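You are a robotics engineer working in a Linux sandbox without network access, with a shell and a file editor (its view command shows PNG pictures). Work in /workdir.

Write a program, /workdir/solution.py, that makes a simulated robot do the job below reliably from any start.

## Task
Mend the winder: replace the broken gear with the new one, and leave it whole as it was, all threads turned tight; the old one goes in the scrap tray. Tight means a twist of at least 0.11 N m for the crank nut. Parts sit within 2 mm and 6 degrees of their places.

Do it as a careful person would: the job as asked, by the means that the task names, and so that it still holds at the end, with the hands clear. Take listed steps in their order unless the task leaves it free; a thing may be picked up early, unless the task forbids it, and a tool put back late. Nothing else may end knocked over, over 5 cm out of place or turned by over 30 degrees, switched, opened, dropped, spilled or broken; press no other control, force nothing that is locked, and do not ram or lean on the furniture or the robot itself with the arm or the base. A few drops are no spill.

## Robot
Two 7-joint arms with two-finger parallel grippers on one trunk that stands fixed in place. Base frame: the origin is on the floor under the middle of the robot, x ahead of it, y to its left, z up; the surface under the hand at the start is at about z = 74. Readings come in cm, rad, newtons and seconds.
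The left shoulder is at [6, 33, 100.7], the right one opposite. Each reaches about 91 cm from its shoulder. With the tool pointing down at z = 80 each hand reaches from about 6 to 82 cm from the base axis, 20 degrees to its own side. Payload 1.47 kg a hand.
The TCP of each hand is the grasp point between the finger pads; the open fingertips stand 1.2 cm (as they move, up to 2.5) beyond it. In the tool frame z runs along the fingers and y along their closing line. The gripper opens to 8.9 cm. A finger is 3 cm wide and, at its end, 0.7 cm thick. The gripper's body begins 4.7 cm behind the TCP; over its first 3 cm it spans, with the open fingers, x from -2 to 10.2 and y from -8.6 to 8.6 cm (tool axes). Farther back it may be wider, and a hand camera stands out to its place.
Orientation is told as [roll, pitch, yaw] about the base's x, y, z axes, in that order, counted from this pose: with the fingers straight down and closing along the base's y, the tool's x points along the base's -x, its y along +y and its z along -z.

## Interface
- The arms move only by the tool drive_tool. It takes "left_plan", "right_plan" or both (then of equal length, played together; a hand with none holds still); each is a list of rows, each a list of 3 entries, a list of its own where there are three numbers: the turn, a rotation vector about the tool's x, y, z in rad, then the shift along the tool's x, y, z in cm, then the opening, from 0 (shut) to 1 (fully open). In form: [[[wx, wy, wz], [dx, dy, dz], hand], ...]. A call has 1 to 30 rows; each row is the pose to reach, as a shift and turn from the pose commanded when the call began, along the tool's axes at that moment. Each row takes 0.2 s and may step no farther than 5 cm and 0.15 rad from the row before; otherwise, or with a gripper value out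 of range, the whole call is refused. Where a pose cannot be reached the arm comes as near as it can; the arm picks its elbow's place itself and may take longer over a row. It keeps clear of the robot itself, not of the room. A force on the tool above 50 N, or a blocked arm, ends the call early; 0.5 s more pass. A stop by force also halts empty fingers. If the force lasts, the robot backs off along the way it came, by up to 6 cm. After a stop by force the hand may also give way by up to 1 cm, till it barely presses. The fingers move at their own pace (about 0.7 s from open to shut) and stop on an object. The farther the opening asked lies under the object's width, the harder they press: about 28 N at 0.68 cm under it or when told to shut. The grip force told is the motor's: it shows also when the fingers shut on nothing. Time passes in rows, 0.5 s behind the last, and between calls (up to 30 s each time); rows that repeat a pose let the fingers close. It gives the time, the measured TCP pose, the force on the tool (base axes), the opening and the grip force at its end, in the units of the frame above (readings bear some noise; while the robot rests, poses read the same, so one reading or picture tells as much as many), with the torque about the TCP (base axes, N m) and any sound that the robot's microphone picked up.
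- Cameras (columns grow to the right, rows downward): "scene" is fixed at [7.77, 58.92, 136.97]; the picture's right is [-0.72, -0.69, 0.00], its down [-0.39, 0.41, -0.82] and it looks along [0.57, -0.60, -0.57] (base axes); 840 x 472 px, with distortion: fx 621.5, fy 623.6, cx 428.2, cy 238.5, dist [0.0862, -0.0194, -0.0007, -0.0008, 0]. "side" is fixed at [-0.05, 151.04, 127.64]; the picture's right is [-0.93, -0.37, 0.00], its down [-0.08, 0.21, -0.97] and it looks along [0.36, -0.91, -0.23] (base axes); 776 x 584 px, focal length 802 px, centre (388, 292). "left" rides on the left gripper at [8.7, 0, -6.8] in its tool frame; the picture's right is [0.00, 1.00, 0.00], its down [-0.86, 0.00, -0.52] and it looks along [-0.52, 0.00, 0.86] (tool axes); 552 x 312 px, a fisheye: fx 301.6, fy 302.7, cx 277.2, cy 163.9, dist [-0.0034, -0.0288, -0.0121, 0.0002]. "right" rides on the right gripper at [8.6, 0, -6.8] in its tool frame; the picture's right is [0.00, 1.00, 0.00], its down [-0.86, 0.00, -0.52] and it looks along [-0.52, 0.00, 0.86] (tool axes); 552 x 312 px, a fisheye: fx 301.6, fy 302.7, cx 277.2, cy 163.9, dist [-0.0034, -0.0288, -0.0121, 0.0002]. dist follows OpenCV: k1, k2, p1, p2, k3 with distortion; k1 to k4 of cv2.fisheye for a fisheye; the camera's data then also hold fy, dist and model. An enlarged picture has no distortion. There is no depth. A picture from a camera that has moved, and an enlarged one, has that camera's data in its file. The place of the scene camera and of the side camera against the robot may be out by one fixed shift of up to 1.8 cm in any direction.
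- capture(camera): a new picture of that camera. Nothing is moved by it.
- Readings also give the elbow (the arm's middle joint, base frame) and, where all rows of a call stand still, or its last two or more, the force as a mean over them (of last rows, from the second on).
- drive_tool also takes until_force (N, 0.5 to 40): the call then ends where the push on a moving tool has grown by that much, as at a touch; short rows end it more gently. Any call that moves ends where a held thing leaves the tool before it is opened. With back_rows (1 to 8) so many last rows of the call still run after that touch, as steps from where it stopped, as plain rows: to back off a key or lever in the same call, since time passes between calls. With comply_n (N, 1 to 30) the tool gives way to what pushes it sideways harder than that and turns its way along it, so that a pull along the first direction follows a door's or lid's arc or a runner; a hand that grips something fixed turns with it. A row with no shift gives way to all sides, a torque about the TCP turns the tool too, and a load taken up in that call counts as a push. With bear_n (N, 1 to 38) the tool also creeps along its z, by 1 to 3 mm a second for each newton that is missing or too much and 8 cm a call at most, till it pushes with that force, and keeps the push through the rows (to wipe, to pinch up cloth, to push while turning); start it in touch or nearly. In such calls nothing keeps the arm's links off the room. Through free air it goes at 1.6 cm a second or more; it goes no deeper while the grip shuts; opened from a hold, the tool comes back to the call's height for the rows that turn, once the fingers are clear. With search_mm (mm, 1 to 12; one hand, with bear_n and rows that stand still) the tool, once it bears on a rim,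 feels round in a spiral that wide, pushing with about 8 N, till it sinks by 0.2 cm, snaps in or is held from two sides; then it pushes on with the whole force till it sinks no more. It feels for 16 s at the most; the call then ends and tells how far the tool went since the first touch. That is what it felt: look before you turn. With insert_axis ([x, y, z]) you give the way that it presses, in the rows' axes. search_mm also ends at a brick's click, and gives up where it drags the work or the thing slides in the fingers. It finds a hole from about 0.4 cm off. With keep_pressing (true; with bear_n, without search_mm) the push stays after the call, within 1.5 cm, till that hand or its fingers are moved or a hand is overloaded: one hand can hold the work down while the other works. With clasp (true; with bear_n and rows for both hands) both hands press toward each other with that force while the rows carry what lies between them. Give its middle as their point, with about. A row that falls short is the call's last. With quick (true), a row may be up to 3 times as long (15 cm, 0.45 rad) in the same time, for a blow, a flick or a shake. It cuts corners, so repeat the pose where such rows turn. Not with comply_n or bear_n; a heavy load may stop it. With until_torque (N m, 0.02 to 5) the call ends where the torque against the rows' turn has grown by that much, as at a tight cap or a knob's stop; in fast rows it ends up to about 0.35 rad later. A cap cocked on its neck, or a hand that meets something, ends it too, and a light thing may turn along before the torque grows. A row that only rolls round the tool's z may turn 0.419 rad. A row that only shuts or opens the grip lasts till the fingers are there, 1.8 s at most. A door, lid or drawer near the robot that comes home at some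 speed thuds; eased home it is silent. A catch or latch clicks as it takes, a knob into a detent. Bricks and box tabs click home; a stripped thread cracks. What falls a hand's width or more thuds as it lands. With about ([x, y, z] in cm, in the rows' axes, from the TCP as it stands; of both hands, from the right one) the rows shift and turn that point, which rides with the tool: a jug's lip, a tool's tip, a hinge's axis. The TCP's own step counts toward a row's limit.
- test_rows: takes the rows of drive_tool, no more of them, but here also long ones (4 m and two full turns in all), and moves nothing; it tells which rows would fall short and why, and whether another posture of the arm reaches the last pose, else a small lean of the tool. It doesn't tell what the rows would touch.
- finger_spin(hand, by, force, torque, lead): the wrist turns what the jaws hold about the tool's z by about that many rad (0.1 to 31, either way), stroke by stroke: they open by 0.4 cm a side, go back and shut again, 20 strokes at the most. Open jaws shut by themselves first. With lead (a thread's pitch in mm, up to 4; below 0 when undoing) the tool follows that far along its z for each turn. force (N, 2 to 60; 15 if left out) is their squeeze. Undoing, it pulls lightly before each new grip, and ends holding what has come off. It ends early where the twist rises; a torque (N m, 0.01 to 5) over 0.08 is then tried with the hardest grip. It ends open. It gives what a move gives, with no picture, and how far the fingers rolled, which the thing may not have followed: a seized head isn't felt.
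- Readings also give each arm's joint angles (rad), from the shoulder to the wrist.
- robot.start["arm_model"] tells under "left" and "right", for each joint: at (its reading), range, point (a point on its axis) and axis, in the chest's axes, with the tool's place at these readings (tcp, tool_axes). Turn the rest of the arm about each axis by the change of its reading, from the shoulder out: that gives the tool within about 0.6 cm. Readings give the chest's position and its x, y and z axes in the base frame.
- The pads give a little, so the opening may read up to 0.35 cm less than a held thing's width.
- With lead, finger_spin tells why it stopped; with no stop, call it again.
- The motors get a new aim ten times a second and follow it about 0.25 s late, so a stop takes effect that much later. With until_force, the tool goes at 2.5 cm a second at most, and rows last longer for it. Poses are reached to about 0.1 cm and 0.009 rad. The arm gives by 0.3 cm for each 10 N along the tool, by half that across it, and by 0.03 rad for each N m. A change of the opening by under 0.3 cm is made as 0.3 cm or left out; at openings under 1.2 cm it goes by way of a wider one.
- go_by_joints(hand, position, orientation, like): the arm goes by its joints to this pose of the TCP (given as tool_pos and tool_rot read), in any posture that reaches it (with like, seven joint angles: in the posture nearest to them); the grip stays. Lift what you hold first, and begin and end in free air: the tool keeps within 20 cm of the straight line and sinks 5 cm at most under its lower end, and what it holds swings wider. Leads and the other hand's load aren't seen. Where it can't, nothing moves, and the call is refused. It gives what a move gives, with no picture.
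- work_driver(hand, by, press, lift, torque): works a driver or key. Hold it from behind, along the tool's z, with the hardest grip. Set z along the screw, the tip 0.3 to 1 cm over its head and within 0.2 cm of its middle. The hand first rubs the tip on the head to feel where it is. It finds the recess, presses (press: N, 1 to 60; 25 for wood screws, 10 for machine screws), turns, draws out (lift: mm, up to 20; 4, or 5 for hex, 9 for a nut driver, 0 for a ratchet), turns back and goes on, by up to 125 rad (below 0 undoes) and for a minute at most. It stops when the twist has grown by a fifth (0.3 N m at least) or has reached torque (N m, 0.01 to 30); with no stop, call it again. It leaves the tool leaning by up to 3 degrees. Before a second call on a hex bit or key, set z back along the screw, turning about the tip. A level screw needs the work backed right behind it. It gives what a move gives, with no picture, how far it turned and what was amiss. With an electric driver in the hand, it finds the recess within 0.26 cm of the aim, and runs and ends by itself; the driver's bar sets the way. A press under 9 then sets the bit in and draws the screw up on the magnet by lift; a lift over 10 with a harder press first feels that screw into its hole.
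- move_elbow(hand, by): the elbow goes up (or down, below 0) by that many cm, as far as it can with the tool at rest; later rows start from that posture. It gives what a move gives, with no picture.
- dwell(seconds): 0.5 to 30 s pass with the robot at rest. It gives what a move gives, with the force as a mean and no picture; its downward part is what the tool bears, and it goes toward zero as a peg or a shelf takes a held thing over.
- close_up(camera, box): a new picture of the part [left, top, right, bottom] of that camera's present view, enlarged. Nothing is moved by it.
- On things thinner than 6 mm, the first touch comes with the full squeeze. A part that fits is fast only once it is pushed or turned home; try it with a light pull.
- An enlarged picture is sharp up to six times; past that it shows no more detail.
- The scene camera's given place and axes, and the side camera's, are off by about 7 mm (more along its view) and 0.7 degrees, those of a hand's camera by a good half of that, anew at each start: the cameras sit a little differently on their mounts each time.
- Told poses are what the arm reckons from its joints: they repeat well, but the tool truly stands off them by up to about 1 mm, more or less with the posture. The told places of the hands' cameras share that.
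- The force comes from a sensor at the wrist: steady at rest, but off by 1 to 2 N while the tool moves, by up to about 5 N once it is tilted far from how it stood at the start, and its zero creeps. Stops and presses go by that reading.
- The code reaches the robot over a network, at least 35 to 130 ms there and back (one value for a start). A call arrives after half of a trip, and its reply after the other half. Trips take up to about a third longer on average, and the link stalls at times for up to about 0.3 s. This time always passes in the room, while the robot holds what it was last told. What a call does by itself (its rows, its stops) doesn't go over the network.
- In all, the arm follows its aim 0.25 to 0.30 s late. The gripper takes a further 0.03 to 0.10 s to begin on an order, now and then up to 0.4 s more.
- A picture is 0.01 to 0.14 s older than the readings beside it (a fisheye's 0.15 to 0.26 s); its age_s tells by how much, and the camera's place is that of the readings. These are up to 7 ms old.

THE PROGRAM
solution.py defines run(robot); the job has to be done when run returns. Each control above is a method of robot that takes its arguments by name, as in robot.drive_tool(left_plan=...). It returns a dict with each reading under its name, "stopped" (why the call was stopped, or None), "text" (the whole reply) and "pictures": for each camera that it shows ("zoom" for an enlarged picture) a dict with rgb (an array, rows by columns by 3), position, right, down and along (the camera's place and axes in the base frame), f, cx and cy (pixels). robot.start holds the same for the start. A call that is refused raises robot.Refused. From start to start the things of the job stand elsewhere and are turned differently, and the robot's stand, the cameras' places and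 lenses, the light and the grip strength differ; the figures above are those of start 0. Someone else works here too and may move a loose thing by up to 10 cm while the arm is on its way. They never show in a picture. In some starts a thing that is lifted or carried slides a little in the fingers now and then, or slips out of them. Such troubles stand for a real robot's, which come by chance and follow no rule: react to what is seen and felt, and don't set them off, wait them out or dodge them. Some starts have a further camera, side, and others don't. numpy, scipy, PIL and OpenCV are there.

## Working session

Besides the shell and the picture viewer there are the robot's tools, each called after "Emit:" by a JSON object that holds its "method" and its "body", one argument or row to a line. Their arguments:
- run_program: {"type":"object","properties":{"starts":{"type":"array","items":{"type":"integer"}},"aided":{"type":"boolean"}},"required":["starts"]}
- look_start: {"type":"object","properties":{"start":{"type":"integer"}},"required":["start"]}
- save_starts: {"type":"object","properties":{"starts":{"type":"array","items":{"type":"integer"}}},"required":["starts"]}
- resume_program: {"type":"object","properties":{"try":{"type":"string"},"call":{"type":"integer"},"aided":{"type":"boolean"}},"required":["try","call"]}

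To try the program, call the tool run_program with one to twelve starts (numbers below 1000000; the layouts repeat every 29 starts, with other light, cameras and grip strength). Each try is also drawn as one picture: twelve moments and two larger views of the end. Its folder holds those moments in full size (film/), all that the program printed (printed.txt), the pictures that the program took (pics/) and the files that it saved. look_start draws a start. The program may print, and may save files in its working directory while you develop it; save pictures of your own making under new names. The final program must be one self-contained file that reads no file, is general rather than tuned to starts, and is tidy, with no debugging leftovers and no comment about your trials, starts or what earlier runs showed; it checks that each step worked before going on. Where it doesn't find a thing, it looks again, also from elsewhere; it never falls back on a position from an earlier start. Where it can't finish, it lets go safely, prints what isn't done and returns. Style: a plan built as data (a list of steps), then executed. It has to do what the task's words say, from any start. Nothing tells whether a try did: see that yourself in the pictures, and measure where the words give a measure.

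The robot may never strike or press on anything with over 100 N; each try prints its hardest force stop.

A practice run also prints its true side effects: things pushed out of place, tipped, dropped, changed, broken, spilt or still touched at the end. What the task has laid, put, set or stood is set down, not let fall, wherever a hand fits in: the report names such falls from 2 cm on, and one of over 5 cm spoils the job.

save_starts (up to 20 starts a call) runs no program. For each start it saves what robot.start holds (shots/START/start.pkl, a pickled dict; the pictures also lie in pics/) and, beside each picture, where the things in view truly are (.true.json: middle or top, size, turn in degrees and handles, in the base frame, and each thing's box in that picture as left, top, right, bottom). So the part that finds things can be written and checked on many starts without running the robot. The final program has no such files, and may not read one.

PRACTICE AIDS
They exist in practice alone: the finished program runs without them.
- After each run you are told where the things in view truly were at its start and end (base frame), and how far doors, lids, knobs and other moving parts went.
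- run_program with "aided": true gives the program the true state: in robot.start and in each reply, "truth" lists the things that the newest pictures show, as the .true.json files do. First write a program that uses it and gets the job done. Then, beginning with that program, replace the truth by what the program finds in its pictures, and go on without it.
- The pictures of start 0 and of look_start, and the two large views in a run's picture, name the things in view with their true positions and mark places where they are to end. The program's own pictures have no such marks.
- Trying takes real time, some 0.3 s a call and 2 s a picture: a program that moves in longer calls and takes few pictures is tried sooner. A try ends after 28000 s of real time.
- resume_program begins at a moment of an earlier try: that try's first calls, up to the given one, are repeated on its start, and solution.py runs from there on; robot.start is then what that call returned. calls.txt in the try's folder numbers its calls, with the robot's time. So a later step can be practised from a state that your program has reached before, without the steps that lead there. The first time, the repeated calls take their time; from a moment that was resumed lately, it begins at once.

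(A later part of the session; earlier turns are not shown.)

```bash
cd /workdir; cat src/c_vision.py src/d_hand.py
```

```text
# ------------------------------------------------------------------ pictures, fitting and searching

HUES = {
    "red": lambda r, g, b: r > 1.9 * g,
    "yellow": lambda r, g, b: (g > 1.7 * b) & (r < 1.7 * g),
    "pale": lambda r, g, b: (g > 80) & (g > 0.88 * b) & (g < 1.55 * b) & (r < 1.3 * g),
    "any": lambda r, g, b: r > 0,
}
MOUNT_SIGMA = (0.2, 0.2, 0.2, 0.002, 0.002, 0.002)


class Body:
    """A shape at a pose. Its riders move with it. Sigma tells how far a fit may move it along and
    about the given axes; score is the share of its visible edges that the last fit found."""

    def __init__(self, shape, pose=np.eye(4), sigma=None, axes=np.eye(3), riders=()):
        self.shape, self.pose = shape, pose.copy()
        self.sigma, self.axes = sigma, axes
        self.riders = list(riders)
        self.score = self.seen = 0.0

    def members(self):
        return [self, *self.riders]

    def corners(self):
        return np.vstack([apply(member.pose, corners) for member in self.members() for corners, _ in member.shape.solids])

    def middle(self):
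        corners = self.corners()
        return (corners.min(axis=0) + corners.max(axis=0)) / 2

    def move_to(self, pose):
        change = pose @ inverse(self.pose)
        for member in self.members():
            member.pose = change @ member.pose

    def trial(self, pose, sigma=None, axes=np.eye(3)):
        """A copy of it at another pose."""
        copy = Body(self.shape, self.pose, sigma, axes, [Body(rider.shape, rider.pose) for rider in self.riders])
        copy.move_to(pose)
        return copy

    def holds(self, points, margin=0.0):
        """Which points lie inside it."""
        return self.hides(points, points, margin)

    def hides(self, points, eye, margin=-0.02):
        hidden = np.zeros(len(points), bool)
        for member in self.members():
            into = inverse(member.pose)
            hidden |= member.shape.hides(apply(into, points), apply(into, eye), margin)
        return hidden

    def edges(self, eye):
        """The edge points that it does not hide from eye itself, and their tangents."""
        points, tangents = [], []
        for member in self.members():
            own_points, own_tangents = member.shape.edges(apply(inverse(member.pose), eye))
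            points.append(apply(member.pose, own_points))
            tangents.append(own_tangents @ member.pose[:3, :3].T)
        points, tangents = np.vstack(points), np.vstack(tangents)
        shown = ~self.hides(points, eye)
        return points[shown], tangents[shown]


class View:
    """One picture of a hand's camera. The mount is the camera's true place within its told one."""

    def __init__(self, picture, told, mount, fingers):
        self.rgb = np.asarray(picture["rgb"])
        self.tones = cv2.GaussianBlur(np.sqrt(self.rgb.astype(np.float32) / 255 + 0.02), (0, 0), 0.8)
        self.grain = max(float(np.median(np.linalg.norm(np.diff(self.tones, axis=1), axis=2))), 0.0012)
        self.focal = np.array([picture["f"], picture.get("fy", picture["f"])])
        self.centre = np.array([picture["cx"], picture["cy"]]) - 0.5
        self.fisheye = picture["dist"] if picture.get("model") == "fisheye" else None
        self.told, self.mount, self.fingers = told, mount, fingers
        covered = np.zeros(self.rgb.shape[:2], np.uint8)
        for corners, _ in fingers.shape.solids:
            cv2.fillConvexPoly(covered, cv2.convexHull(self.project(apply(fingers.pose, corners)).astype(np.int32)), 1)
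        self.open = cv2.erode(1 - covered, np.ones((7, 7)), borderValue=0).astype(np.float32)

    @property
    def pose(self):
        return self.told @ self.mount

    @property
    def eye(self):
        return self.pose[:3, 3]

    def project(self, points):
        local = apply(inverse(self.pose), points)
        if self.fisheye is None:
            plane = np.clip(local[..., :2] / np.maximum(local[..., 2:], 1e-3), -8, 8)
        else:
            radius = np.linalg.norm(local[..., :2], axis=-1, keepdims=True) + 1e-9
            angle = np.minimum(np.arctan2(radius, local[..., 2:]), 1.35)
            bend = 1 + sum(k * angle ** (2 * i + 2) for i, k in enumerate(self.fisheye))
            plane = local[..., :2] / radius * angle * bend
        return plane * self.focal + self.centre

    def sample(self, image, pixels):
        return cv2.remap(image, pixels.astype(np.float32), None, cv2.INTER_LINEAR, borderMode=cv2.BORDER_REPLICATE)

    def shows(self, points, others=()):
        pixels = self.project(points)
        shown = np.all((pixels > 4) & (pixels < np.array(self.rgb.shape[1::-1]) - 5), axis=1)
        for body, margin in [(self.fingers, 0.06)] + [(body, 0.0) for body in others]:
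            shown[shown] = ~body.hides(points[shown], self.eye, margin)
        return shown

    def share(self, hue, points):
        """The share of the points (along the last axis but one) at which the picture has that hue."""
        colours = cv2.remap(cv2.blur(self.rgb, (3, 3)), self.project(points).reshape(-1, points.shape[-2], 2).astype(np.float32),
                            None, cv2.INTER_LINEAR)
        return HUES[hue](*np.moveaxis(colours + 8.0, -1, 0)).mean(axis=-1).reshape(points.shape[:-2])

    def from_above(self, grid, z, cell):
        """The picture laid onto the level plane z, and which of the grid's cells it covers."""
        pixels = self.project(np.dstack([grid, np.full(grid.shape[:2], z)]))
        shrink = cell * self.focal[0] / max(self.eye[2] - z, 5.0)
        tones = cv2.GaussianBlur(self.tones, (0, 0), max(0.3 * shrink, 0.1))
        return self.sample(tones, pixels), self.sample(self.open, pixels) > 0.99

    def match(self, points, tangents, reach):
        """For each edge point: the offset (cm) to the picture's best edge within reach across it, the
        way that offset runs in space, how clear that edge is, and the pixels to a cm."""
        pixels = self.project(points)
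        jacobian = np.stack([self.project(points + 0.01 * axis) - pixels for axis in np.eye(3)], axis=2) / 0.01
        along = unit(np.einsum("nij,nj->ni", jacobian, tangents))
        across = along[:, ::-1] * (1, -1)
        gradient = np.einsum("ni,nij->nj", across, jacobian)
        scale = np.linalg.norm(gradient, axis=1) + 1e-6
        span = int(reach * np.median(scale)) + 4
        steps = np.arange(-span, span + 1)
        line = pixels[:, None] + steps[None, :, None] * across[:, None]
        side = along[:, None] * np.clip(scale * 0.04, 1, 2.5)[:, None, None]
        before, middle, after = (self.sample(self.tones, line + k * side) for k in (-1, 0, 1))
        profile = (before + middle + after) / 3
        strength = np.linalg.norm(profile[:, 2:] - profile[:, :-2], axis=2) / 2
        skew = np.linalg.norm(after - before, axis=2)[:, 2:-2] / (2 * np.linalg.norm(side, axis=2) + 1e-6)
        low, peak, high = strength[:, :-2], strength[:, 1:-1], strength[:, 2:]
        offsets = steps[2:-2] + np.clip((high - low) / (2 * np.maximum(2 * peak - low - high, 1e-9)), -0.5, 0.5)
        clear = peak ** 2 / (peak ** 2 + (2.5 * self.grain) ** 2 + 4 * skew ** 2) * (peak >= low) * (peak > high)
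        width = np.maximum(reach * scale, 1.5)[:, None]
        merit = clear * (peak / (peak.max(axis=1, keepdims=True) + 1e-9)) ** 0.3 * np.exp(-2 * (offsets / width) ** 2)
        best = (np.arange(len(points)), merit.argmax(axis=1))
        return offsets[best] / scale, unit(gradient), clear[best], scale


def fit(body, views, others=(), reach=0.35, mount=None):
    """Moves the body till its edges lie on those in the pictures, looking for them within a shrinking
    reach (cm). A camera's mount, if given, is moved too."""
    prior, axes = body.pose.copy(), np.kron(np.eye(2), body.axes)
    stiffness = np.diag(np.array([*body.sigma, *MOUNT_SIGMA], float) ** -2)
    stiffness[:6, :6] = axes @ stiffness[:6, :6] @ axes.T
    for reach in np.geomspace(reach, 0.05, 1 + math.ceil(2 * math.log(reach / 0.05))):
        edges, total = [], 0
        for view in views:
            points, tangents = body.edges(view.eye)
            shown, total = view.shows(points, others), total + len(points)
            if shown.sum() > 2:
                edges.append((view, apply(inverse(body.pose), points[shown]), tangents[shown] @ body.pose[:3, :3]))
        for _ in range(3):
            gone = np.concatenate([twist(body.pose, prior), np.zeros(6) if mount is None else twist(mount, np.eye(4))])
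            normal, pull, hits = stiffness.copy(), -stiffness @ gone, []
            for view, points, tangents in edges:
                points = apply(body.pose, points)
                offset, way, clear, scale = view.match(points, tangents @ body.pose[:3, :3].T, reach)
                width = np.maximum(reach, 1.5 / scale)
                weight = clear * np.maximum(1 - (offset / width) ** 2, 0) ** 2 / width ** 2
                camera = -view.pose[:3, :3] * (view.mount is mount)
                rows = np.hstack([way, np.cross(points - body.pose[:3, 3], way),
                                  way @ camera, np.cross(points - view.eye, way) @ camera])
                normal += rows.T @ (rows * weight[:, None])
                pull += rows.T @ (offset * weight)
                hits.extend(clear * (np.abs(offset) < np.maximum(0.04, 1.2 / scale)))
            step = np.linalg.solve(normal, pull)
            body.move_to(pose_of(rotation(step[3:6]) @ body.pose[:3, :3], body.pose[:3, 3] + step[:3]))
            body.score, body.seen = sum(hits) / max(len(hits), min(0.4 * total, 150 * len(views)), 1), len(hits)
            if mount is not None:
                mount[:] = mount @ pose_of(rotation(step[9:]), step[6:9])
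    return body


def edge_directions(view, grid, z, cell):
    """The doubled direction of the edges in a picture laid onto the plane z, as a complex field."""
    tones, covered = view.from_above(grid, z, cell)
    slope = cv2.Sobel(tones, cv2.CV_32F, 1, 0) + 1j * cv2.Sobel(tones, cv2.CV_32F, 0, 1)
    doubled = -np.sum(slope ** 2, axis=2)
    real, imaginary, energy = (cv2.GaussianBlur(layer * covered, (0, 0), 0.9)
                               for layer in (doubled.real, doubled.imag, np.sum(np.abs(slope) ** 2, axis=2)))
    return (real + 1j * imaginary) / (energy + (16 * view.grain) ** 2)


def search(body, views, span, period=TURN, count=4, allowed=None, coarseness=1):
    """The poses at which the body's edges best match the pictures, when it is shifted level by up to
    span and turned about the vertical within period; each with its merit, the best first."""
    middle, cell = body.middle(), body.shape.cell * coarseness
    radius = np.linalg.norm((body.corners() - middle)[:, :2], axis=1).max()
    size = fft.next_fast_len(int(2 * (span + radius + 1) / cell))
    ticks = (np.arange(size) - size // 2) * cell
    grid = np.dstack(np.meshgrid(ticks + middle[0], ticks + middle[1]))
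    yaws = np.arange(0, period, 1.6 * cell / radius) if period else [0.0]
    turns = [placed(*middle) @ placed(yaw=yaw) @ placed(*-middle) for yaw in yaws]
    fields, merits = {}, []
    for turn in turns:
        turned, spectrum, votes = body.trial(turn @ body.pose), 0, 0
        for view in views:
            points, tangents = turned.edges(view.eye)
            levels = np.round((points[:, 2] - middle[2]) / 2)
            heights = middle[2] + 2 * levels
            here, ahead = (view.eye + (p - view.eye) * ((heights - view.eye[2]) / (p[:, 2] - view.eye[2]))[:, None]
                           for p in (points, points + 0.01 * tangents))
            direction = np.exp(2j * np.arctan2((ahead - here)[:, 1], (ahead - here)[:, 0]))
            column, row = np.round((here - middle)[:, :2] / cell).astype(int).T % size
            for level in np.unique(levels):
                if (view, level) not in fields:
                    fields[view, level] = fft.fft2(edge_directions(view, grid, middle[2] + 2 * level, cell))
                template, chosen = np.zeros((size, size), np.complex64), levels == level
                template[row[chosen], column[chosen]] = direction[chosen]
                spectrum = spectrum + fields[view, level] * np.conj(fft.fft2(template))
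                votes += np.count_nonzero(template)
        merits.append(fft.ifft2(spectrum).real / votes)
    merits = np.array(merits) * (np.abs(grid - middle[:2]).max(axis=2) <= span)
    if allowed:
        merits *= allowed(grid)
    found = []
    for _ in range(count):
        k, row, column = np.unravel_index(merits.argmax(), merits.shape)
        found.append((float(merits[k, row, column]), placed(ticks[column], ticks[row]) @ turns[k] @ body.pose))
        alike = np.abs(wrapped(np.array(yaws) - yaws[k], period or TURN)) < 0.15
        merits[np.ix_(alike, np.abs(ticks - ticks[row]) < 5 * cell, np.abs(ticks - ticks[column]) < 5 * cell)] = 0
    return found


# ------------------------------------------------------------------ the hands

DOWN = pose_of(np.diag([-1.0, 1.0, -1.0]))
WIDEST = 8.88
PALM = palm_shape()


class Trouble(Exception):
    """Something went wrong that a new look and another attempt may mend."""


class OutOfReach(Trouble):
    """An arm fell short of a pose."""


def yaw_and_lean(tool):
    upright = tool @ DOWN
    yaw = yaw_of(upright)
    return yaw, rotation_vector(rotation(-UP * yaw) @ upright[:3, :3])


def backed(tool, length):
    return tool @ placed(z=-length)


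def between(start, end, step, turn_step=0.12):
    """Poses from just after start to end, in even steps."""
    turn = rotation_vector(start[:3, :3].T @ end[:3, :3])
    count = max(1, math.ceil(distance(start, end) / step), math.ceil(np.linalg.norm(turn) / turn_step))
    return [pose_of(start[:3, :3] @ rotation(turn * share), start[:3, 3] + (end - start)[:3, 3] * share)
            for share in np.arange(1, count + 1) / count]


class Hand:
    """One arm: its readings, the pose last commanded (aim), its camera, and what it holds."""

    def __init__(self, robot, name):
        self.robot, self.name, self.readings = robot, name, robot.start
        self.aim, self.width = self.pose, WIDEST
        self.held, self.grasp, self.held_width = None, None, 0.0
        arm, picture = robot.start["arm_model"][name], robot.start["pictures"][name]
        self.shoulder = np.array(robot.start["chest position"]) + arm["point"][0]
        self.wrist_sign = -np.sign(np.dot(arm["axis"][6], np.array(arm["tool_axes"])[:, 2]))
        axes = Rotation.from_matrix(np.column_stack([picture["right"], picture["down"], picture["along"]]))
        self.camera = inverse(self.pose) @ pose_of(axes.as_matrix(), picture["position"])
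        self.mount, self.calibrated, self.missed = np.eye(4), False, []
        self.first_view = self.view_of(picture)

    @property
    def pose(self):
        axes = Rotation.from_euler("xyz", self.readings[self.name + "_tool_rot"]).as_matrix()
        return pose_of(axes, self.readings[self.name + "_tool_pos"]) @ DOWN

    @property
    def opening(self):
        return self.readings[self.name + "_opening"]

    @property
    def force(self):
        return np.array(self.readings[self.name + "_ft_force"])

    @property
    def joints(self):
        return self.readings[self.name + "_joint angles"]

    def azimuth(self, tool):
        x, y, _ = apply(tool, (0, 0, -27)) - self.shoulder
        return math.atan2(y, x)

    def wrist(self, tool):
        """How far the last joint stands from its lower stop at that pose; a full turn brings the upper."""
        return (yaw_and_lean(tool)[0] - self.azimuth(tool)) % TURN

    def yaw_to(self, tool):
        """The turn about the vertical that brings the tool there without crossing the last joint's stop."""
        told = math.pi + self.wrist_sign * self.joints[6]
        now = told + wrapped(self.wrist(self.aim) - told)
        return self.wrist(tool) - now + self.azimuth(tool) - self.azimuth(self.aim)

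    def reaches(self, tool):
        flange = apply(tool, (0, 0, -24.7)) - self.shoulder
        along = flange @ tool[:3, 2]
        stretch = math.hypot(along, math.sqrt(flange @ flange - along ** 2) - 7.6)
        return (26 < stretch < 62.5 and 0.5 < self.wrist(tool) < TURN - 0.5
                and all(np.linalg.norm(twist(tool, pose) * (1, 1, 1, 20, 20, 20)) > 3.5 for pose in self.missed))

    def hull(self, opening=None):
        """Points of the hand and of what it holds, in the tool's frame."""
        clouds = [PALM.cloud, finger_shape(self.opening if opening is None else opening).cloud]
        return np.vstack(clouds + ([apply(self.grasp, self.held.shape.cloud)] if self.held else []))

    def note(self, reply):
        self.readings = reply
        if self.held:
            self.held.move_to(self.pose @ self.grasp)
            if self.opening < self.held_width - 0.45 or "left the tool" in (reply["stopped"] or ""):
                part, self.held, self.aim = self.held, None, self.pose
                part.sure = False
                raise Trouble(f"the {part.name} slipped out of the {self.name} hand")

    def play(self, poses, **options):
        steps = [inverse(self.aim) @ pose for pose in poses]
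        rows = [[rotation_vector(step[:3, :3]).tolist(), step[:3, 3].tolist(), self.width / WIDEST] for step in steps]
        reply = self.robot.drive_tool(**{self.name + "_plan": rows}, **options)
        self.note(reply)
        return reply

    def press(self, poses, **options):
        """Plays poses while the arm finds its own way by feel."""
        self.play(poses, **options)
        self.aim = self.pose

    def drive(self, poses, **options):
        """Plays up to 30 poses; False if a touch ended it early."""
        start, reply = self.aim, self.play(poses, **options)
        end, pose = poses[-1], self.pose
        if reply["stopped"] and "row's line" in reply["stopped"]:
            way = unit((end - start)[:3, 3])
            line = min([start, *poses], key=lambda row: distance(row, pose))
            self.aim = pose_of(line[:3, :3], line[:3, 3] + way * (way @ (pose - line)[:3, 3]))
        elif reply["stopped"]:
            self.aim = pose
            raise Trouble(f"the {self.name} arm was stopped: {reply['stopped']}")
        elif distance(pose, end) > (0.25 if "out of reach" in reply["text"] else 1):
            self.aim = pose
            self.missed.append(end)
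            raise OutOfReach(f"the {self.name} arm fell short")
        elif np.linalg.norm(self.force) < 1.8:
            self.aim = pose_of(rotation(0.3 * rotation_vector(pose[:3, :3] @ end[:3, :3].T)) @ end[:3, :3],
                               0.7 * end[:3, 3] + 0.3 * pose[:3, 3])
        else:
            self.aim = end
        return not reply["stopped"]

    def follow(self, poses, **options):
        while poses:
            turned = np.cumsum([np.linalg.norm(rotation_vector(a[:3, :3].T @ b[:3, :3]))
                                for a, b in zip([self.aim, *poses], poses[:30])])
            count = int(np.sum(turned < 2.6))
            if not self.drive(poses[:count], **options):
                return False
            poses = poses[count:]
        return True

    def glide(self, goal, step=1.5, **options):
        return self.follow(between(self.aim, goal, step), **options)

    def open_to(self, width):
        if abs(width - self.width) > 0.01 or abs(width - self.opening) > 0.3:
            self.width = width
            self.drive([self.aim])

    def let_go(self, width):
        self.held = None
        self.open_to(width)

    def repose(self):
        """Keeps the tool's pose, but takes the posture in which the shoulder swings freely ahead."""
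        self.note(self.robot.go_by_joints(hand=self.name, position=self.readings[self.name + "_tool_pos"],
                                          orientation=self.readings[self.name + "_tool_rot"],
                                          like=[0, 0.3, 0, self.joints[3], 0, *self.joints[5:]]))
        self.aim = self.pose

    def spin(self, **options):
        reply = self.robot.finger_spin(hand=self.name, **options)
        self.note(reply)
        self.aim, self.width = self.pose, self.opening
        return reply["stopped"] or ""

    def view_of(self, picture):
        return View(picture, self.pose @ self.camera, self.mount, Body(finger_shape(self.opening), self.pose))

    def picture(self, points=None):
        """A new picture, enlarged on the given points."""
        if points is None:
            reply = self.robot.capture(camera=self.name)
        else:
            lens = self.first_view
            pixels = lens.project(apply(lens.told @ inverse(self.pose @ self.camera), points))
            limits = np.array(lens.rgb.shape[1::-1])
            low, high = np.clip(pixels.min(axis=0) - 12, 0, limits), np.clip(pixels.max(axis=0) + 12, 0, limits)
            size = np.minimum(np.clip((high - low).max(), 120, 420), limits)
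            corner = np.clip((low + high - size) / 2, 0, limits - size)
            reply = self.robot.close_up(camera=self.name, box=[int(v) for v in (*corner, *(corner + size))])
        return self.view_of(reply["pictures"][self.name if points is None else "zoom"])


# ------------------------------------------------------------------ the room

class Terrain:
    """The height of everything known on the table; behind the board it rises, as the leaflet does."""

    CELL = 0.4
    GRID = np.dstack(np.meshgrid(np.arange(0, 120, CELL), np.arange(-90, 90, CELL)))

    def __init__(self, board, bodies):
        behind = (self.GRID - board.pose[:2, 3]) @ board.pose[:2, 1] - 16.5
        ramp = board.pose[2, 3] + np.clip(1.9 * behind, 0, 30)
        tops = np.zeros(ramp.shape, np.float32)
        solids = [apply(body.pose, corners) for body in [board, *bodies] for corners, _ in body.shape.solids]
        for corners in sorted(solids, key=lambda corners: corners[:, 2].max()):
            cv2.fillConvexPoly(tops, cv2.convexHull(self.cells(corners)), float(corners[:, 2].max()))
        self.heights = {0: np.maximum(tops, ramp).astype(np.float32)}

    def cells(self, points):
        cells = np.round((points[..., :2] - self.GRID[0, 0]) / self.CELL)
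        return np.clip(cells, 0, np.array(self.GRID.shape[1::-1]) - 1).astype(np.int32)

    def height(self, points, margin=0.0):
        """The greatest height within margin of each point."""
        reach = round(margin / self.CELL)
        if reach not in self.heights:
            disc = cv2.getStructuringElement(cv2.MORPH_ELLIPSE, (2 * reach + 1, 2 * reach + 1))
            self.heights[reach] = cv2.dilate(self.heights[0], disc)
        cells = self.cells(np.asarray(points))
        return self.heights[reach][cells[..., 1], cells[..., 0]]

    def clearance(self, points, margin=1.2):
        return float(np.min(points[:, 2] - self.height(points, margin)))

    def above(self, tool, hull, gap=0.9, least=0.0):
        """The tool's pose raised till the hull clears everything by gap."""
        return raised(tool, max(least, gap - self.clearance(apply(tool, hull))))

    def route(self, hand, goal):
        """Poses from the hand's aim to goal that pass over everything, and no higher than they must."""
        start, hull, step = hand.aim, hand.hull(), 2.2 if hand.held else 3.5
        (yaw, lean), (_, goal_lean), turn = yaw_and_lean(start), yaw_and_lean(goal), hand.yaw_to(goal)
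        count = math.ceil(max(1, distance(start, goal) / step, (abs(turn) + np.linalg.norm(goal_lean - lean)) / 0.12))
        line = [pose_of(rotation(UP * (yaw + turn * share)) @ rotation(lean + (goal_lean - lean) * share),
                        start[:3, 3] + (goal - start)[:3, 3] * share) @ DOWN for share in np.linspace(0, 1, count + 1)]
        needed = [self.above(pose, hull, gap=0.8)[2, 3] for pose in line]
        poses = [start]
        for i, pose in enumerate(line):
            height = min(max(needed[:i + 2]), max(needed[max(i - 1, 0):]))
            if i or height > start[2, 3] + 0.1:
                poses += between(poses[-1], raised(pose, height - pose[2, 3]), step + 0.3, 0.125)
        return poses[1:] + between(poses[-1], goal, step)
```

```bash
cd /workdir; cat src/e_bench.py
```

```text
# ------------------------------------------------------------------ the things on the table

TABLE = 74.0
RESTING = (0.5, 0.5, 0.01, 0.001, 0.001, 0.2)
LEVEL = (0.5, 0.5, 0.5, 0.001, 0.001, 0.2)
LOOSE = (0.5, 0.5, 0.3, 0.1, 0.1, 0.2)
IN_HAND = (0.1, 0.03, 0.1, 0.01, 0.05, 0.01)

# Where the fingertips go on a part, in how many equal ways, and the openings on, before and under it.
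Grip = collections.namedtuple("Grip", "x height yaw ways width spread squeeze")


class Part(Body):
    """A thing of the job. It looks the same after a turn by period (0 if round). On the winder its
    foot lies at seat, and it is free of its guides once the foot is above entry."""

    def __init__(self, name, shape, period, hue="any", teeth=0, seat=(0, 0, 0), entry=0.0, grip=None, tumble=(0, 1)):
        super().__init__(shape)
        self.name, self.period, self.hue, self.teeth, self.entry, self.grip = name, period, hue, teeth, entry, grip
        self.attitudes = list(attitudes(*tumble, period < TURN))
        self.seat = placed(*seat)
        self.found = self.sure = False

    def attempt(self, pose, sigma, axes=None):
        """A copy to be fitted from pose; a round part keeps its turn about its own axis."""
        return self.trial(pose, sigma if self.period else (*sigma[:5], 1e-4), pose[:3, :3] if axes is None else axes)

    def grasps(self):
        """The tool's poses in the part's frame, each with its pitch about the closing line."""
        grip = self.grip
        for pitch in (0, 0.2, -0.2, 0.35, -0.35, 0.5, -0.5):
            for way in range(grip.ways):
                tips = placed(grip.x, 0, grip.height + 1.1 * math.tan(abs(pitch)), grip.yaw + way * TURN / grip.ways)
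                yield backed(tips @ DOWN @ pose_of(rotation([0, pitch, 0])), tip_length(grip.width)), abs(pitch)


class Bench:
    """What is known of the board and the things on it. The parts on the winder ride on its base."""

    def __init__(self):
        gear = dict(period=TURN / 4, teeth=32, seat=(0, 0, 1.85), entry=6.5, tumble=(0.9, 0.22),
                    grip=Grip(0, 2.15, 0, 4, 1.41, 3.2, 0.6))
        self.parts = {part.name: part for part in [
            Part("winder", base_shape(), TURN),
            Part("scrap tray", tray_shape(), TURN / 2),
            Part("idler", idler_shape(), TURN / 16, seat=(IDLER_X, 0, 1.85)),
            Part("pinion", pinion_shape(), TURN / 4, teeth=12, seat=(PINION_X, 0, 1.85)),
            Part("broken gear", gear_shape(), hue="yellow", **gear),
            Part("new gear", gear_shape(), hue="pale", **gear),
            Part("guard", guard_shape(), TURN, "pale", seat=(0, 0, 3.05), entry=6.5, tumble=(0.66, 0.22),
                 grip=Grip(-4.79, 0.65, TURN / 4, 2, 1.01, 2.8, 0.3)),
            Part("crank", crank_shape(), TURN, "red", seat=(0, 0, 3.78), entry=6.5, tumble=(math.pi, 0.52),
                 grip=Grip(3.1, 0.25, 0, 2, 1.76, 3.6, 1.0)),
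            Part("nut", nut_shape(), 0, "yellow", seat=(0, 0, 5.35), entry=6.5, tumble=(math.pi, 0.39),
                 grip=Grip(0, 0.28, 0, 12, 2.04, 3.4, 1.4)),
            Part("cone", cone_shape(), 0, "pale", seat=(PINION_X, 0, 3.78), entry=5.2, tumble=(1.85, 0.26),
                 grip=Grip(0, 5.45, 0, 12, 3.59, 6.0, 2.6))]}
        self.board = Body(board_shape(), placed(60, 0, TABLE, -TURN / 4), (2, 2, 0.02, 0.001, 0.001, 0.2))
        self.base, self.tray = self.parts["winder"], self.parts["scrap tray"]
        for part in self.parts.values():
            if part.seat[2, 3] and part.name != "new gear":
                part.move_to(part.seat)
                self.mount(part)
                part.found = part.sure = True

    def mount(self, part):
        self.unmount(part)
        self.base.riders.append(part)

    def unmount(self, part):
        self.base.riders = [rider for rider in self.base.riders if rider is not part]

    def others(self, *parts):
        """The found things but these, each standing for itself alone."""
        left_out = [member for part in parts if part for member in part.members()]
        return [Body(part.shape, part.pose) for part in self.parts.values() if part.found and part not in left_out]

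    def terrain(self, *without):
        return Terrain(self.board, self.others(*without))

    def on_board(self, points, margin=0.0):
        x, y, _ = np.abs(apply(inverse(self.board.pose), points)).T
        return (x < 33 - margin) & (y < 12 - margin)

    def before_leaflet(self, grid):
        return (grid - self.board.pose[:2, 3]) @ self.board.pose[:2, 1] < 17

    def in_tray(self, part):
        x, y, z = apply(inverse(self.tray.pose), part.pose[:3, 3])
        return self.tray.found and part is not self.tray and max(abs(x), abs(y)) < 5.5

    def resting(self, part, pose):
        """That pose laid flat on the tray, the board or the table, whichever lies under its middle."""
        flat = part.trial(levelled(pose))
        middle = flat.middle()
        level = self.board.pose[2, 3] + 0.8 * self.on_board(middle)
        if part is not self.tray and self.in_tray(flat):
            level = self.tray.pose[2, 3] + 0.4
        return placed(*pose[:2, 3], level, yaw_of(pose))

    def seats(self, part):
        """The poses in which the part sits on the winder, its first one first."""
        seat = self.base.pose @ part.seat
        wheel = {"new gear": "idler", "crank": "new gear", "cone": "pinion"}.get(part.name)
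        if wheel:
            turn = yaw_of(inverse(self.base.pose) @ self.parts[wheel].pose)
            turn, period = (-turn / 2, TURN / 32) if wheel == "idler" else (turn, TURN / 4)
            seat = seat @ placed(yaw=wrapped(turn - yaw_of(part.seat), period))
        ways = {"new gear": 4, "cone": 4, "nut": 12}.get(part.name, 1)
        return [seat @ placed(yaw=way * TURN / ways) for way in range(ways)]

    def off_seat(self, part):
        """How far the part lies from its seat: sideways, upwards, and by its tilt."""
        relative = inverse(self.base.pose @ part.seat) @ part.pose
        return math.hypot(*relative[:2, 3]), relative[2, 3], tilt_of(relative)

    def is_seated(self, part):
        sideways, upwards, tilt = self.off_seat(part)
        return sideways < 0.2 and abs(upwards) < 0.17 and tilt < 0.1

    def spots(self, part):
        """Free places to lay the part down, the handiest first."""
        guard, table = self.parts["guard"], self.board.pose[2, 3]
        kept_free = itertools.islice(self.spots(guard), 1) if part is not guard and guard in self.base.riders else []
        terrain = Terrain(self.board, self.others(part) + [Body(guard.shape, pose) for pose in kept_free])
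        outline = Body(part.shape).corners()
        middle = placed(*-(outline.min(axis=0) + outline.max(axis=0))[:2] / 2)
        yaws = [yaw_of(part.pose)] + [yaw_of(self.board.pose) + k * TURN / 4 for k in range(4) if part.period == TURN]
        tall = [other for other in self.parts.values() if other.found and other is not part
                and other not in self.base.members() and "cone" in (part.name, other.name)]
        options = []
        for place in apply(self.board.pose, [(x, y, 0) for x in range(-32, 33, 2) for y in range(-22, 11, 2)]):
            if all(np.linalg.norm((other.middle() - place)[:2]) > 15 for other in tall):
                options += [(np.linalg.norm((place - self.base.middle())[:2]) + 20 * (not self.on_board(place))
                             + 2 * abs(wrapped(yaw - yaws[0])), placed(*place, yaw) @ middle) for yaw in yaws]
        for _, pose in sorted(options, key=lambda option: option[0]):
            points = apply(pose, part.shape.cloud)
            lift = 0.8 * self.on_board(points, -2.0 if part is guard else 0.5).all()
            if (terrain.height(points, 1.2).max() < table + lift + 0.1 and terrain.height(points, 2.8).max() < table + 0.9
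                    and apply(inverse(self.board.pose), points)[:, 1].min() > -27):
                yield raised(pose, lift)
```

```bash
cd /workdir; cat src/f_job.py
```

```text
# ------------------------------------------------------------------ looking

NEAR, FAR = 17.5, 30.0


class Lookout:
    """Moves the hands about over the bench, and finds things with their cameras."""

    def __init__(self, robot):
        self.hands = [Hand(robot, "left"), Hand(robot, "right")]
        self.bench = Bench()
        self.active = None

    def withdraw(self, hand):
        side = math.copysign(12, hand.shoulder[1])
        poses = [placed(*(hand.shoulder + (38, side, -3)), yaw) @ DOWN for yaw in np.arange(0, TURN, TURN / 12)]
        goal = min(filter(hand.reaches, poses), key=lambda pose: abs(hand.yaw_to(pose)))
        if distance(hand.aim, goal) > 2:
            hand.follow(self.bench.terrain(hand.held).route(hand, goal))

    def travel(self, hand, goal):
        """Takes the hand to goal over everything, once the other hand is out of the way."""
        if self.active is not hand:
            self.withdraw(self.hands[hand is self.hands[0]])
            self.active = hand
        terrain = self.bench.terrain(hand.held)
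        if abs(hand.joints[0]) + abs(hand.joints[2]) > 2.4 or (hand.joints[1] < -0.25 and abs(hand.joints[2]) > 0.3):
            hand.glide(terrain.above(hand.aim, hand.hull(), gap=12), 2.5)
            with contextlib.suppress(hand.robot.Refused):
                hand.repose()
        hand.follow(terrain.route(hand, goal) + [goal])

    def viewpoint(self, point, span, earlier=(), hands=None, pitch=0.0):
        """The handiest hand and pose to see a point from that far, and from another side than earlier."""
        terrain, options = self.bench.terrain(), []
        for hand in hands or self.hands:
            outwards = unit(np.cross(point - hand.shoulder, UP))
            for lean in (0, 0.3, 0.55):
                for yaw in yaw_and_lean(hand.aim)[0] + np.arange(0, TURN, TURN / 24):
                    tool = pose_of(rotation(outwards * lean)) @ placed(yaw=yaw) @ DOWN @ pose_of(rotation([0, pitch, 0]))
                    camera = tool @ hand.camera
                    tool[:3, 3] = point - camera[:3, 2] * span - camera[:3, 3]
                    alike = sum(max(0, 0.6 - np.linalg.norm(unit(point - view.eye) - camera[:3, 2])) for view in earlier)
                    options.append((5 * lean + 0.4 * abs(hand.yaw_to(tool)) + 20 * alike
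                                    + 2 * (hand is not (self.active or self.hands[0])), hand, tool))
        for _, hand, tool in sorted(options, key=lambda option: option[0]):
            clear = terrain.above(tool, hand.hull(), gap=2.0)
            if distance(clear, tool) < 4 and hand.reaches(clear):
                return hand, clear
        raise Trouble("no hand can look there")

    def face(self, point, span, earlier=(), hands=None, pitch=0.0):
        """Brings a hand's camera before a point, as nearly as the arm can; gives that hand."""
        hand, tool = self.viewpoint(point, span, earlier, hands, pitch)
        with contextlib.suppress(OutOfReach):
            self.travel(hand, tool)
        return hand

    def look_at(self, body, earlier=(), hands=None, pitch=0.0):
        corners = body.edges(body.middle() + 30 * UP)[0]
        span = NEAR + 0.35 * np.ptp(corners, axis=0).max() + 12 * abs(pitch)
        return self.face(body.middle(), span, earlier, hands, pitch).picture(corners)

    def calibrate(self, hand, part):
        """Finds how the camera sits on the hand: only at its true place do all sides show the part alike."""
        hand.open_to(WIDEST)
        views, copies = [], []
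        for pitch in (0, 0, 0, 0.35):
            views.append(self.look_at(part, views, [hand], pitch))
            copies.append(self.best_fit(part, views[-1:], True))
            if copies[-1].score > 0.4:
                part.move_to(copies[-1].pose)
        good = [(view, copy) for view, copy in zip(views, copies) if copy.score > 0.4]
        if len(good) < 3:
            return False
        rows = np.vstack([np.hstack([np.eye(3), -view.told[:3, :3]]) for view, _ in good] + [0.1 * np.eye(6)[3:]])
        places = np.concatenate([copy.pose[:3, 3] for _, copy in good] + [np.zeros(3)])
        place, shift = np.linalg.lstsq(rows, places, rcond=None)[0].reshape(2, 3)
        hand.mount[:] = placed(*shift)
        start = pose_of(part.pose[:3, :3], place)
        best = part.attempt(start, LOOSE) if part.grip else part.attempt(levelled(start), LEVEL)
        fit(best, views, self.bench.others(part), mount=hand.mount)
        hand.calibrated = best.score > 0.45
        if hand.calibrated:
            part.move_to(best.pose)
        else:
            hand.mount[:] = np.eye(4)
        return hand.calibrated

    def best_fit(self, part, views, thorough):
        """A copy of the part that fits the pictures best, at or (if thorough) near its present pose."""
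        others = self.bench.others(part)

        def fitted(poses, sigma, reach=0.35):
            return max((fit(part.attempt(pose, sigma), views, others, reach) for pose in poses), key=lambda copy: copy.score)

        starts = [part.pose] + [pose for _, pose in (search(part, views, 2.5, part.period, 3) if thorough else [])]
        if part.grip and self.bench.off_seat(part)[0] < 2:
            seat = self.bench.base.pose @ part.seat
            starts.append(seat @ placed(yaw=yaw_of(inverse(seat) @ part.pose)))
        best = fitted(starts, LOOSE, 0.35 if part.teeth else 0.9)
        if part.teeth and thorough:
            best = fitted([best.pose @ placed(yaw=k * TURN / part.teeth) for k in range(part.teeth // 4)], LOOSE)
        rest = self.bench.resting(part, best.pose)
        if distance(rest, best.pose) < 1.2:
            flat = fitted([rest], RESTING)
            alike = np.linalg.norm(twist(flat.pose, best.pose) * (1, 1, 1, 7, 7, 7)) < 0.4
            best = flat if flat.score > best.score - (0.15 if alike else 0.05) else best
        return best

    def inspect(self, part):
        """Looks closely at where the part should be; True if it is there."""
        views = [self.look_at(part)]
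        best = self.best_fit(part, views, not part.found)
        if not self.active.calibrated:
            if best.score < 0.35:
                return False
            part.move_to(best.pose)
            return self.calibrate(self.active, part)
        if best.score < 0.55 or tilt_of(best.pose) > 0.02:
            views.append(self.look_at(part, views, [self.active]))
            best = self.best_fit(part, views, True)
        if best.score > 0.45:
            part.move_to(best.pose)
        return best.score > 0.45

    def sightings(self, part, views, centre, span):
        """Likely poses of the part within span of centre."""
        guess = part.trial(self.bench.resting(part, placed(*(part.pose[:3, 3] + centre - part.middle()), yaw_of(part.pose))))
        taken = [other.pose for other in self.bench.others(part) if len(other.shape.lines) == len(part.shape.lines)]
        for merit, pose in search(guess, views, span, part.period, 3, self.bench.before_leaflet):
            if merit > 0.25 and all(distance(pose, other) > 3 for other in taken):
                yield self.bench.resting(part, pose)

    def locate(self, part):
        """Finds the part: where it was, or else anywhere on and about the board."""
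        bench = self.bench
        if part.found and self.inspect(part):
            part.sure = True
            return
        part.found, last = False, part.pose.copy()
        tiles = apply(bench.board.pose, [(x, y, 1) for x in range(-36, 37, 18) for y in (8, -8, -22)])
        for tile in sorted([last[:3, 3], *tiles], key=lambda tile: np.linalg.norm(tile - last[:3, 3])):
            try:
                hand = self.face(tile, FAR)
            except Trouble:
                continue
            hand.open_to(WIDEST)
            view = hand.picture(tile + at_height(square(22), 0))
            for pose in self.sightings(part, [view], tile, 10):
                part.move_to(pose)
                if self.best_fit(part, [view], False).score > 0.35 and self.inspect(part):
                    part.found = part.sure = True
                    return
        part.move_to(last)
        raise Trouble(f"the {part.name} is nowhere to be seen")

    def survey(self):
        """Finds the board, the winder, the tray and the new gear."""
        bench, board = self.bench, self.bench.board
        views = [hand.first_view for hand in self.hands]
        for centre in [(58, 15, TABLE), (58, -15, TABLE), None]:
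            pose = search(board, views, 28, TURN / 2, 1)[0][1]
            found = board.trial(pose @ placed(yaw=TURN / 2 * (pose[0, 1] < 0)), board.sigma)
            fit(found, views, reach=1.5)
            if found.score > 0.15:
                break
            if centre is None:
                raise Trouble("the board is nowhere to be seen")
            views.append(self.face(np.array(centre), FAR + 8).picture())
        board.move_to(found.pose)
        for part in (bench.base, bench.tray):
            part.move_to(raised(board.pose, 0.8))
            part.move_to(next(self.sightings(part, views, board.middle(), 33), part.pose))
            part.found = True
        self.locate(bench.base)
        board.move_to(placed(*board.pose[:2, 3], bench.base.pose[2, 3] - 0.8, yaw_of(board.pose)))
        self.locate(bench.tray)
        gear, taken = bench.parts["new gear"], bench.terrain()
        gear.move_to(search(Body(blurred_gear_shape(), raised(board.pose, 0.8)), views, 40, 0, 1, lambda grid: (
            bench.before_leaflet(grid) & (taken.height(grid, 2.0) < board.pose[2, 3] + 1)))[0][1])
        self.locate(gear)


# ------------------------------------------------------------------ mending

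ATTEMPTS = 6
TIGHT = 0.17


class Mender(Lookout):
    """Takes parts off the winder and puts them on."""

    tight = False

    def admits(self, hand, tool, part, terrain, fingers=True):
        """Whether the hand can stand at that pose with its fingers spread about the part."""
        return (hand.reaches(tool) and hand.reaches(raised(tool, 4))
                and terrain.clearance(apply(tool, PALM.cloud), 0.8) > 0.5
                and (not fingers or terrain.clearance(apply(tool, finger_shape(part.grip.spread).cloud), 0) > -0.1))

    def choose_grasp(self, part, goals):
        """The hand and grasp to take the part with, and the goal (if any) that it then reaches."""
        terrain, options = self.bench.terrain(part), []
        loose = part not in self.bench.base.riders
        for hand in self.hands:
            for grasp, pitch in part.grasps():
                tool = part.pose @ grasp
                if self.admits(hand, tool, part, terrain, loose):
                    cost = 10 * pitch + 0.2 * abs(hand.yaw_to(tool)) + 1.5 * (hand is not self.active)
                    options.append((cost + 20, hand, grasp, None))
                    for rank, goal in enumerate(goals if pitch < 0.3 else []):
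                        if self.admits(hand, goal @ grasp, part, terrain, False):
                            turn = abs(hand.wrist(goal @ grasp) - hand.wrist(tool))
                            options.append((cost + 0.5 * turn + 0.5 * min(rank, 1), hand, grasp, goal))
        if not options:
            raise Trouble(f"no hand can get at the {part.name}")
        return min(options, key=lambda option: option[0])[1:]

    def approach(self, hand, part, grasp):
        """Brings the spread fingers down about the part, after a last look from just above it."""
        bench = self.bench
        if not hand.calibrated and not self.calibrate(hand, bench.base if part in bench.base.riders else part):
            raise Trouble(f"the {hand.name} camera does not show the {part.name}")
        hand.open_to(part.grip.spread)
        terrain = bench.terrain()
        self.travel(hand, terrain.above(backed(part.pose @ grasp, 4.5), hand.hull(), gap=0.3))
        target = bench.base if part in bench.base.riders else part
        best = self.best_fit(target, [hand.picture(target.corners())], False)
        if best.score < (0.25 if distance(best.pose, target.pose) < 0.4 else 0.45):
            target.sure = False
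            raise Trouble(f"the {target.name} is not where it was")
        target.move_to(best.pose)
        tool = part.pose @ grasp
        hand.glide(backed(tool, 3.5))
        if not hand.glide(tool, 0.35, until_force=5):
            raise Trouble(f"the fingers met something above the {part.name}")

    def close_on(self, hand, part):
        hand.open_to(part.grip.squeeze)
        if abs(hand.opening - part.grip.width) > 0.35:
            raise Trouble(f"the fingers did not close on the {part.name}")
        self.take_hold(hand, part)

    def take_hold(self, hand, part):
        grasp = inverse(hand.pose) @ part.pose
        grasp[1, 3] -= apply(grasp, (part.grip.x, 0, part.grip.height))[1]
        hand.held, hand.grasp, hand.held_width = part, grasp, hand.opening

    def lift(self, hand, part):
        """Draws the held part straight up, clear of its guides."""
        bench = self.bench
        over = math.hypot(*(part.pose - bench.base.pose @ part.seat)[:2, 3]) < 1
        rise = bench.base.pose[2, 3] + part.entry + 0.8 - part.pose[2, 3] if over else 1.0
        bench.unmount(part)
        if not hand.glide(raised(hand.aim, max(rise, 0.3)), 0.4, until_force=20):
            raise Trouble(f"the {part.name} is stuck")

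    def see_held(self, hand, *landmarks):
        """Finds how the part lies in the fingers, and in the same picture where the landmarks are."""
        part = hand.held
        view = hand.picture(np.vstack([body.corners() for body in (part, *landmarks)]))
        others = self.bench.others(part)
        best, tips = None, hand.pose @ placed(z=tip_length(hand.opening) - 0.5)
        for pitch, slide in [(0, 0), (0, 0.4), (0.15, 0), (-0.15, 0), (0.3, 0.2), (-0.3, 0.2), (0.5, 0.2), (-0.5, 0.2)]:
            pose = tips @ pose_of(rotation([0, pitch, 0]), (0, 0, slide)) @ inverse(tips) @ part.pose
            copy = fit(part.attempt(pose, IN_HAND, hand.pose[:3, :3]), [view], others)
            best = copy if best is None or copy.score > best.score + 0.03 else best
            if best.score > 0.55:
                break
        if best.score > 0.35:
            part.move_to(best.pose)
            hand.grasp = inverse(hand.pose) @ part.pose
        for landmark in landmarks:
            copy = self.best_fit(landmark, [view], False)
            if copy.score < 0.4:
                landmark.sure = False
                raise Trouble(f"the {landmark.name} is not where it was")
            landmark.move_to(copy.pose)

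    def release(self, hand, part):
        """Opens the fingers and draws them back from the part."""
        part.sure = False
        hand.let_go(part.grip.spread)
        hand.glide(backed(hand.aim, 1.0), 0.5)
        hand.glide(raised(hand.aim, 3.5))

    def lay(self, hand, goal, *landmarks):
        """Sets the held part down at goal, which may ride on a landmark."""
        part = hand.held
        terrain = self.bench.terrain(part)
        self.travel(hand, terrain.above(raised(goal, 1.5) @ inverse(hand.grasp), hand.hull()))
        before = [landmark.pose for landmark in landmarks]
        self.see_held(hand, *landmarks)
        for landmark, pose in zip(landmarks, before):
            goal = landmark.pose @ inverse(pose) @ goal
        hand.glide(raised(goal, part.pose[2, 3] - goal[2, 3]) @ inverse(hand.grasp))
        if hand.glide(raised(goal, 0.7) @ inverse(hand.grasp), 0.4, until_force=4):
            if hand.glide(raised(goal, -0.5) @ inverse(hand.grasp), 0.12, until_force=2.5):
                raise Trouble(f"nothing bears the {part.name} there")
        if part.pose[2, 3] > goal[2, 3] + 0.7:
            raise Trouble(f"something is in the way of the {part.name}")
        self.release(hand, part)

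    def park(self, hand):
        """Lays the held part on a free spot from which a hand that reaches the winder can take it."""
        part, bench = hand.held, self.bench
        terrain = bench.terrain(part)
        upright = [grasp for grasp, pitch in part.grasps() if not pitch]
        fitters = [other for other in self.hands
                   if any(other.reaches(raised(seat, 6) @ grasp) for seat in bench.seats(part) for grasp in upright)]
        for spot in bench.spots(part):
            for turn in np.arange(0, TURN, TURN / 4) if part.period != TURN else [0]:
                goal = spot @ placed(yaw=turn)
                if (self.admits(hand, goal @ inverse(hand.grasp), part, terrain)
                        and any(self.admits(other, goal @ grasp, part, terrain) for other in fitters or [hand] for grasp in upright)):
                    return self.lay(hand, goal)
        raise Trouble(f"there is no room for the {part.name}")

    def line_up(self, hand):
        """Holds the part just above its guides; gives its seat."""
        part, bench = hand.held, self.bench
        clear = part.entry - part.seat[2, 3] + 0.8
        seats = [seat for seat in bench.seats(part) if hand.reaches(seat @ inverse(hand.grasp))]
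        if not seats:
            raise Trouble(f"the {part.name} lies badly in the fingers")
        seat = min(seats, key=lambda seat: abs(hand.yaw_to(seat @ inverse(hand.grasp))))
        self.travel(hand, raised(seat, clear) @ inverse(hand.grasp))
        for _ in range(3):
            self.see_held(hand, bench.base)
            seat = min(bench.seats(part), key=lambda other: abs(yaw_of(inverse(seat) @ other)))
            error = inverse(raised(seat, clear)) @ part.pose
            if np.linalg.norm(error[:3, 3]) < 0.25 and np.linalg.norm(rotation_vector(error[:3, :3])) < 0.03:
                break
            hand.glide(raised(seat, clear) @ inverse(hand.grasp), 0.5)
            hand.drive([hand.aim])
        return seat

    def insert(self, hand):
        """Slides the held part down its guides onto its seat."""
        part = hand.held
        seat = self.line_up(hand)
        for _ in range(4):
            hand.glide(raised(hand.aim, -0.5 - self.bench.off_seat(part)[1]), 0.15, until_force=3)
            if self.bench.off_seat(part)[1] < 0.35:
                return self.release(hand, part)
            hand.press([hand.aim], bear_n=5, search_mm=2, insert_axis=(-hand.aim[2, :3]).tolist())
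        raise Trouble(f"the {part.name} does not go home")

    def review(self, part):
        """Makes sure of where the part is, and of whether it sits on the winder."""
        bench = self.bench
        if not bench.base.sure:
            self.locate(bench.base)
        if part.sure:
            return
        bench.unmount(part)
        if part.grip and bench.off_seat(part)[0] < 2:
            views = [self.look_at(bench.base)]
            views.append(self.look_at(bench.base, views, [self.active]))
            base, best = self.best_fit(bench.base, views, False), self.best_fit(part, views, False)
            if min(base.score, best.score) > 0.45:
                bench.base.move_to(base.pose)
                part.move_to(best.pose)
                part.sure = True
        if not part.sure:
            self.locate(part)
        if bench.is_seated(part):
            bench.mount(part)

    def is_aside(self, part):
        terrain = self.bench.terrain(part)
        return terrain.height(apply(part.pose, part.shape.cloud), 0.4).max() < self.bench.board.pose[2, 3] + 0.9

    def pick(self, part, goals):
        hand, grasp, goal = self.choose_grasp(part, goals)
        self.approach(hand, part, grasp)
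        self.close_on(hand, part)
        self.lift(hand, part)
        return hand, goal

    def take_off(self, part):
        if self.is_aside(part):
            return True
        self.park(self.pick(part, [])[0])

    def scrap(self, part):
        bench = self.bench
        if not bench.tray.sure:
            self.locate(bench.tray)
        if bench.in_tray(part) and tilt_of(part.pose) < 0.06:
            return True
        middle = bench.tray.pose[:3, 3] + 0.4 * UP
        hand, goal = self.pick(part, [placed(*middle, yaw_of(part.pose) + k * TURN / 8) for k in range(8)])
        self.park(hand) if goal is None else self.lay(hand, goal, bench.tray)

    def put_on(self, part):
        if part in self.bench.base.riders:
            return True
        hand, goal = self.pick(part, self.bench.seats(part))
        self.park(hand) if goal is None else self.insert(hand)

    def recentre(self, hand, nut):
        """Sets the open fingers level about the nut's axis, at their present height."""
        axis = self.bench.base.pose @ nut.seat
        hand.glide(placed(*axis[:2, 3], hand.pose[2, 3], yaw_and_lean(hand.aim)[0]) @ DOWN)

    def unscrew(self, nut):
        sideways, upwards, _ = self.bench.off_seat(nut)
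        if sideways > 0.3 or upwards > 1.3:
            return self.take_off(nut)
        hand, grasp, _ = self.choose_grasp(nut, [])
        self.approach(hand, nut, grasp)
        for _ in range(8):
            if "come off" in hand.spin(by=-2 * TURN, force=25, lead=-1.0):
                break
            self.recentre(hand, nut)
        else:
            raise Trouble("the nut does not come off")
        nut.move_to(levelled(hand.pose @ inverse(grasp)))
        hand.width = nut.grip.squeeze
        self.take_hold(hand, nut)
        self.lift(hand, nut)
        self.park(hand)

    def screw(self, nut):
        if nut in self.bench.base.riders and self.tight:
            return True
        hand, goal = self.pick(nut, self.bench.seats(nut))
        if goal is None:
            return self.park(hand)
        seat = self.line_up(hand)
        hand.glide(seat @ inverse(hand.grasp), 0.12, until_force=2.5)
        hand.held, nut.sure = None, False
        for _ in range(6):
            self.tight = "torque asked for" in hand.spin(by=2 * TURN, force=25, lead=1.0, torque=TIGHT)
            if self.tight:
                break
            self.recentre(hand, nut)
        nut.move_to(seat)
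        self.release(hand, nut)

    def study_wheels(self, _):
        """Finds how the two small wheels stand, which the new gear and the cone have to meet."""
        bench = self.bench
        views = [self.look_at(bench.base)]
        bench.base.move_to(self.best_fit(bench.base, views, False).pose)
        for wheel in (bench.parts["idler"], bench.parts["pinion"]):
            copies = [wheel.attempt(wheel.pose @ placed(yaw=turn), (0.03, 0.03, 0.01, 0.001, 0.001, 0.2))
                      for turn in np.arange(0, wheel.period, 0.13)]
            for copy in copies:
                fit(copy, views, bench.others(wheel), 0.15)
            wheel.move_to(max(copies, key=lambda copy: copy.score).pose)
        return True

    def recover(self):
        """Brings the hands back to being empty and clear."""
        for hand in self.hands:
            if hand.held:
                self.lift(hand, hand.held)
                self.park(hand)
            elif hand is self.active:
                hand.open_to(max(hand.opening, 3.2))
                hand.glide(self.bench.terrain().above(hand.aim, hand.hull()), 1.0)

    def carry_out(self, action, name):
        """Repeats a step's action till a look shows that it is done."""
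        part = self.bench.parts[name]
        for _ in range(ATTEMPTS):
            try:
                self.recover() if any(hand.held for hand in self.hands) else None
                self.review(part)
                if action(self, part):
                    return
            except Trouble as trouble:
                print(f"{trouble}; looking again")
                part.sure = False
                self.recover()
        raise Trouble(f"no attempt with the {name} worked")


PLAN = [
    ("take the cone off", Mender.take_off, "cone"),
    ("unscrew the crank nut", Mender.unscrew, "nut"),
    ("take the crank off", Mender.take_off, "crank"),
    ("take the guard off", Mender.take_off, "guard"),
    ("lay the broken gear in the scrap tray", Mender.scrap, "broken gear"),
    ("see how the small wheels stand", Mender.study_wheels, "winder"),
    ("put the new gear on", Mender.put_on, "new gear"),
    ("put the guard on", Mender.put_on, "guard"),
    ("put the crank on", Mender.put_on, "crank"),
    ("screw the crank nut tight", Mender.screw, "nut"),
    ("put the cone on", Mender.put_on, "cone"),
]


def run(robot):
    mender, done = Mender(robot), 0
    try:
        mender.survey()
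        for _, action, name in PLAN:
            mender.carry_out(action, name)
            done += 1
    except (Trouble, robot.Refused) as trouble:
        print(f"Stopped: {trouble}. Not done: {', '.join(text for text, _, _ in PLAN[done:])}.")
    for hand in mender.hands:
        mender.withdraw(hand)
```

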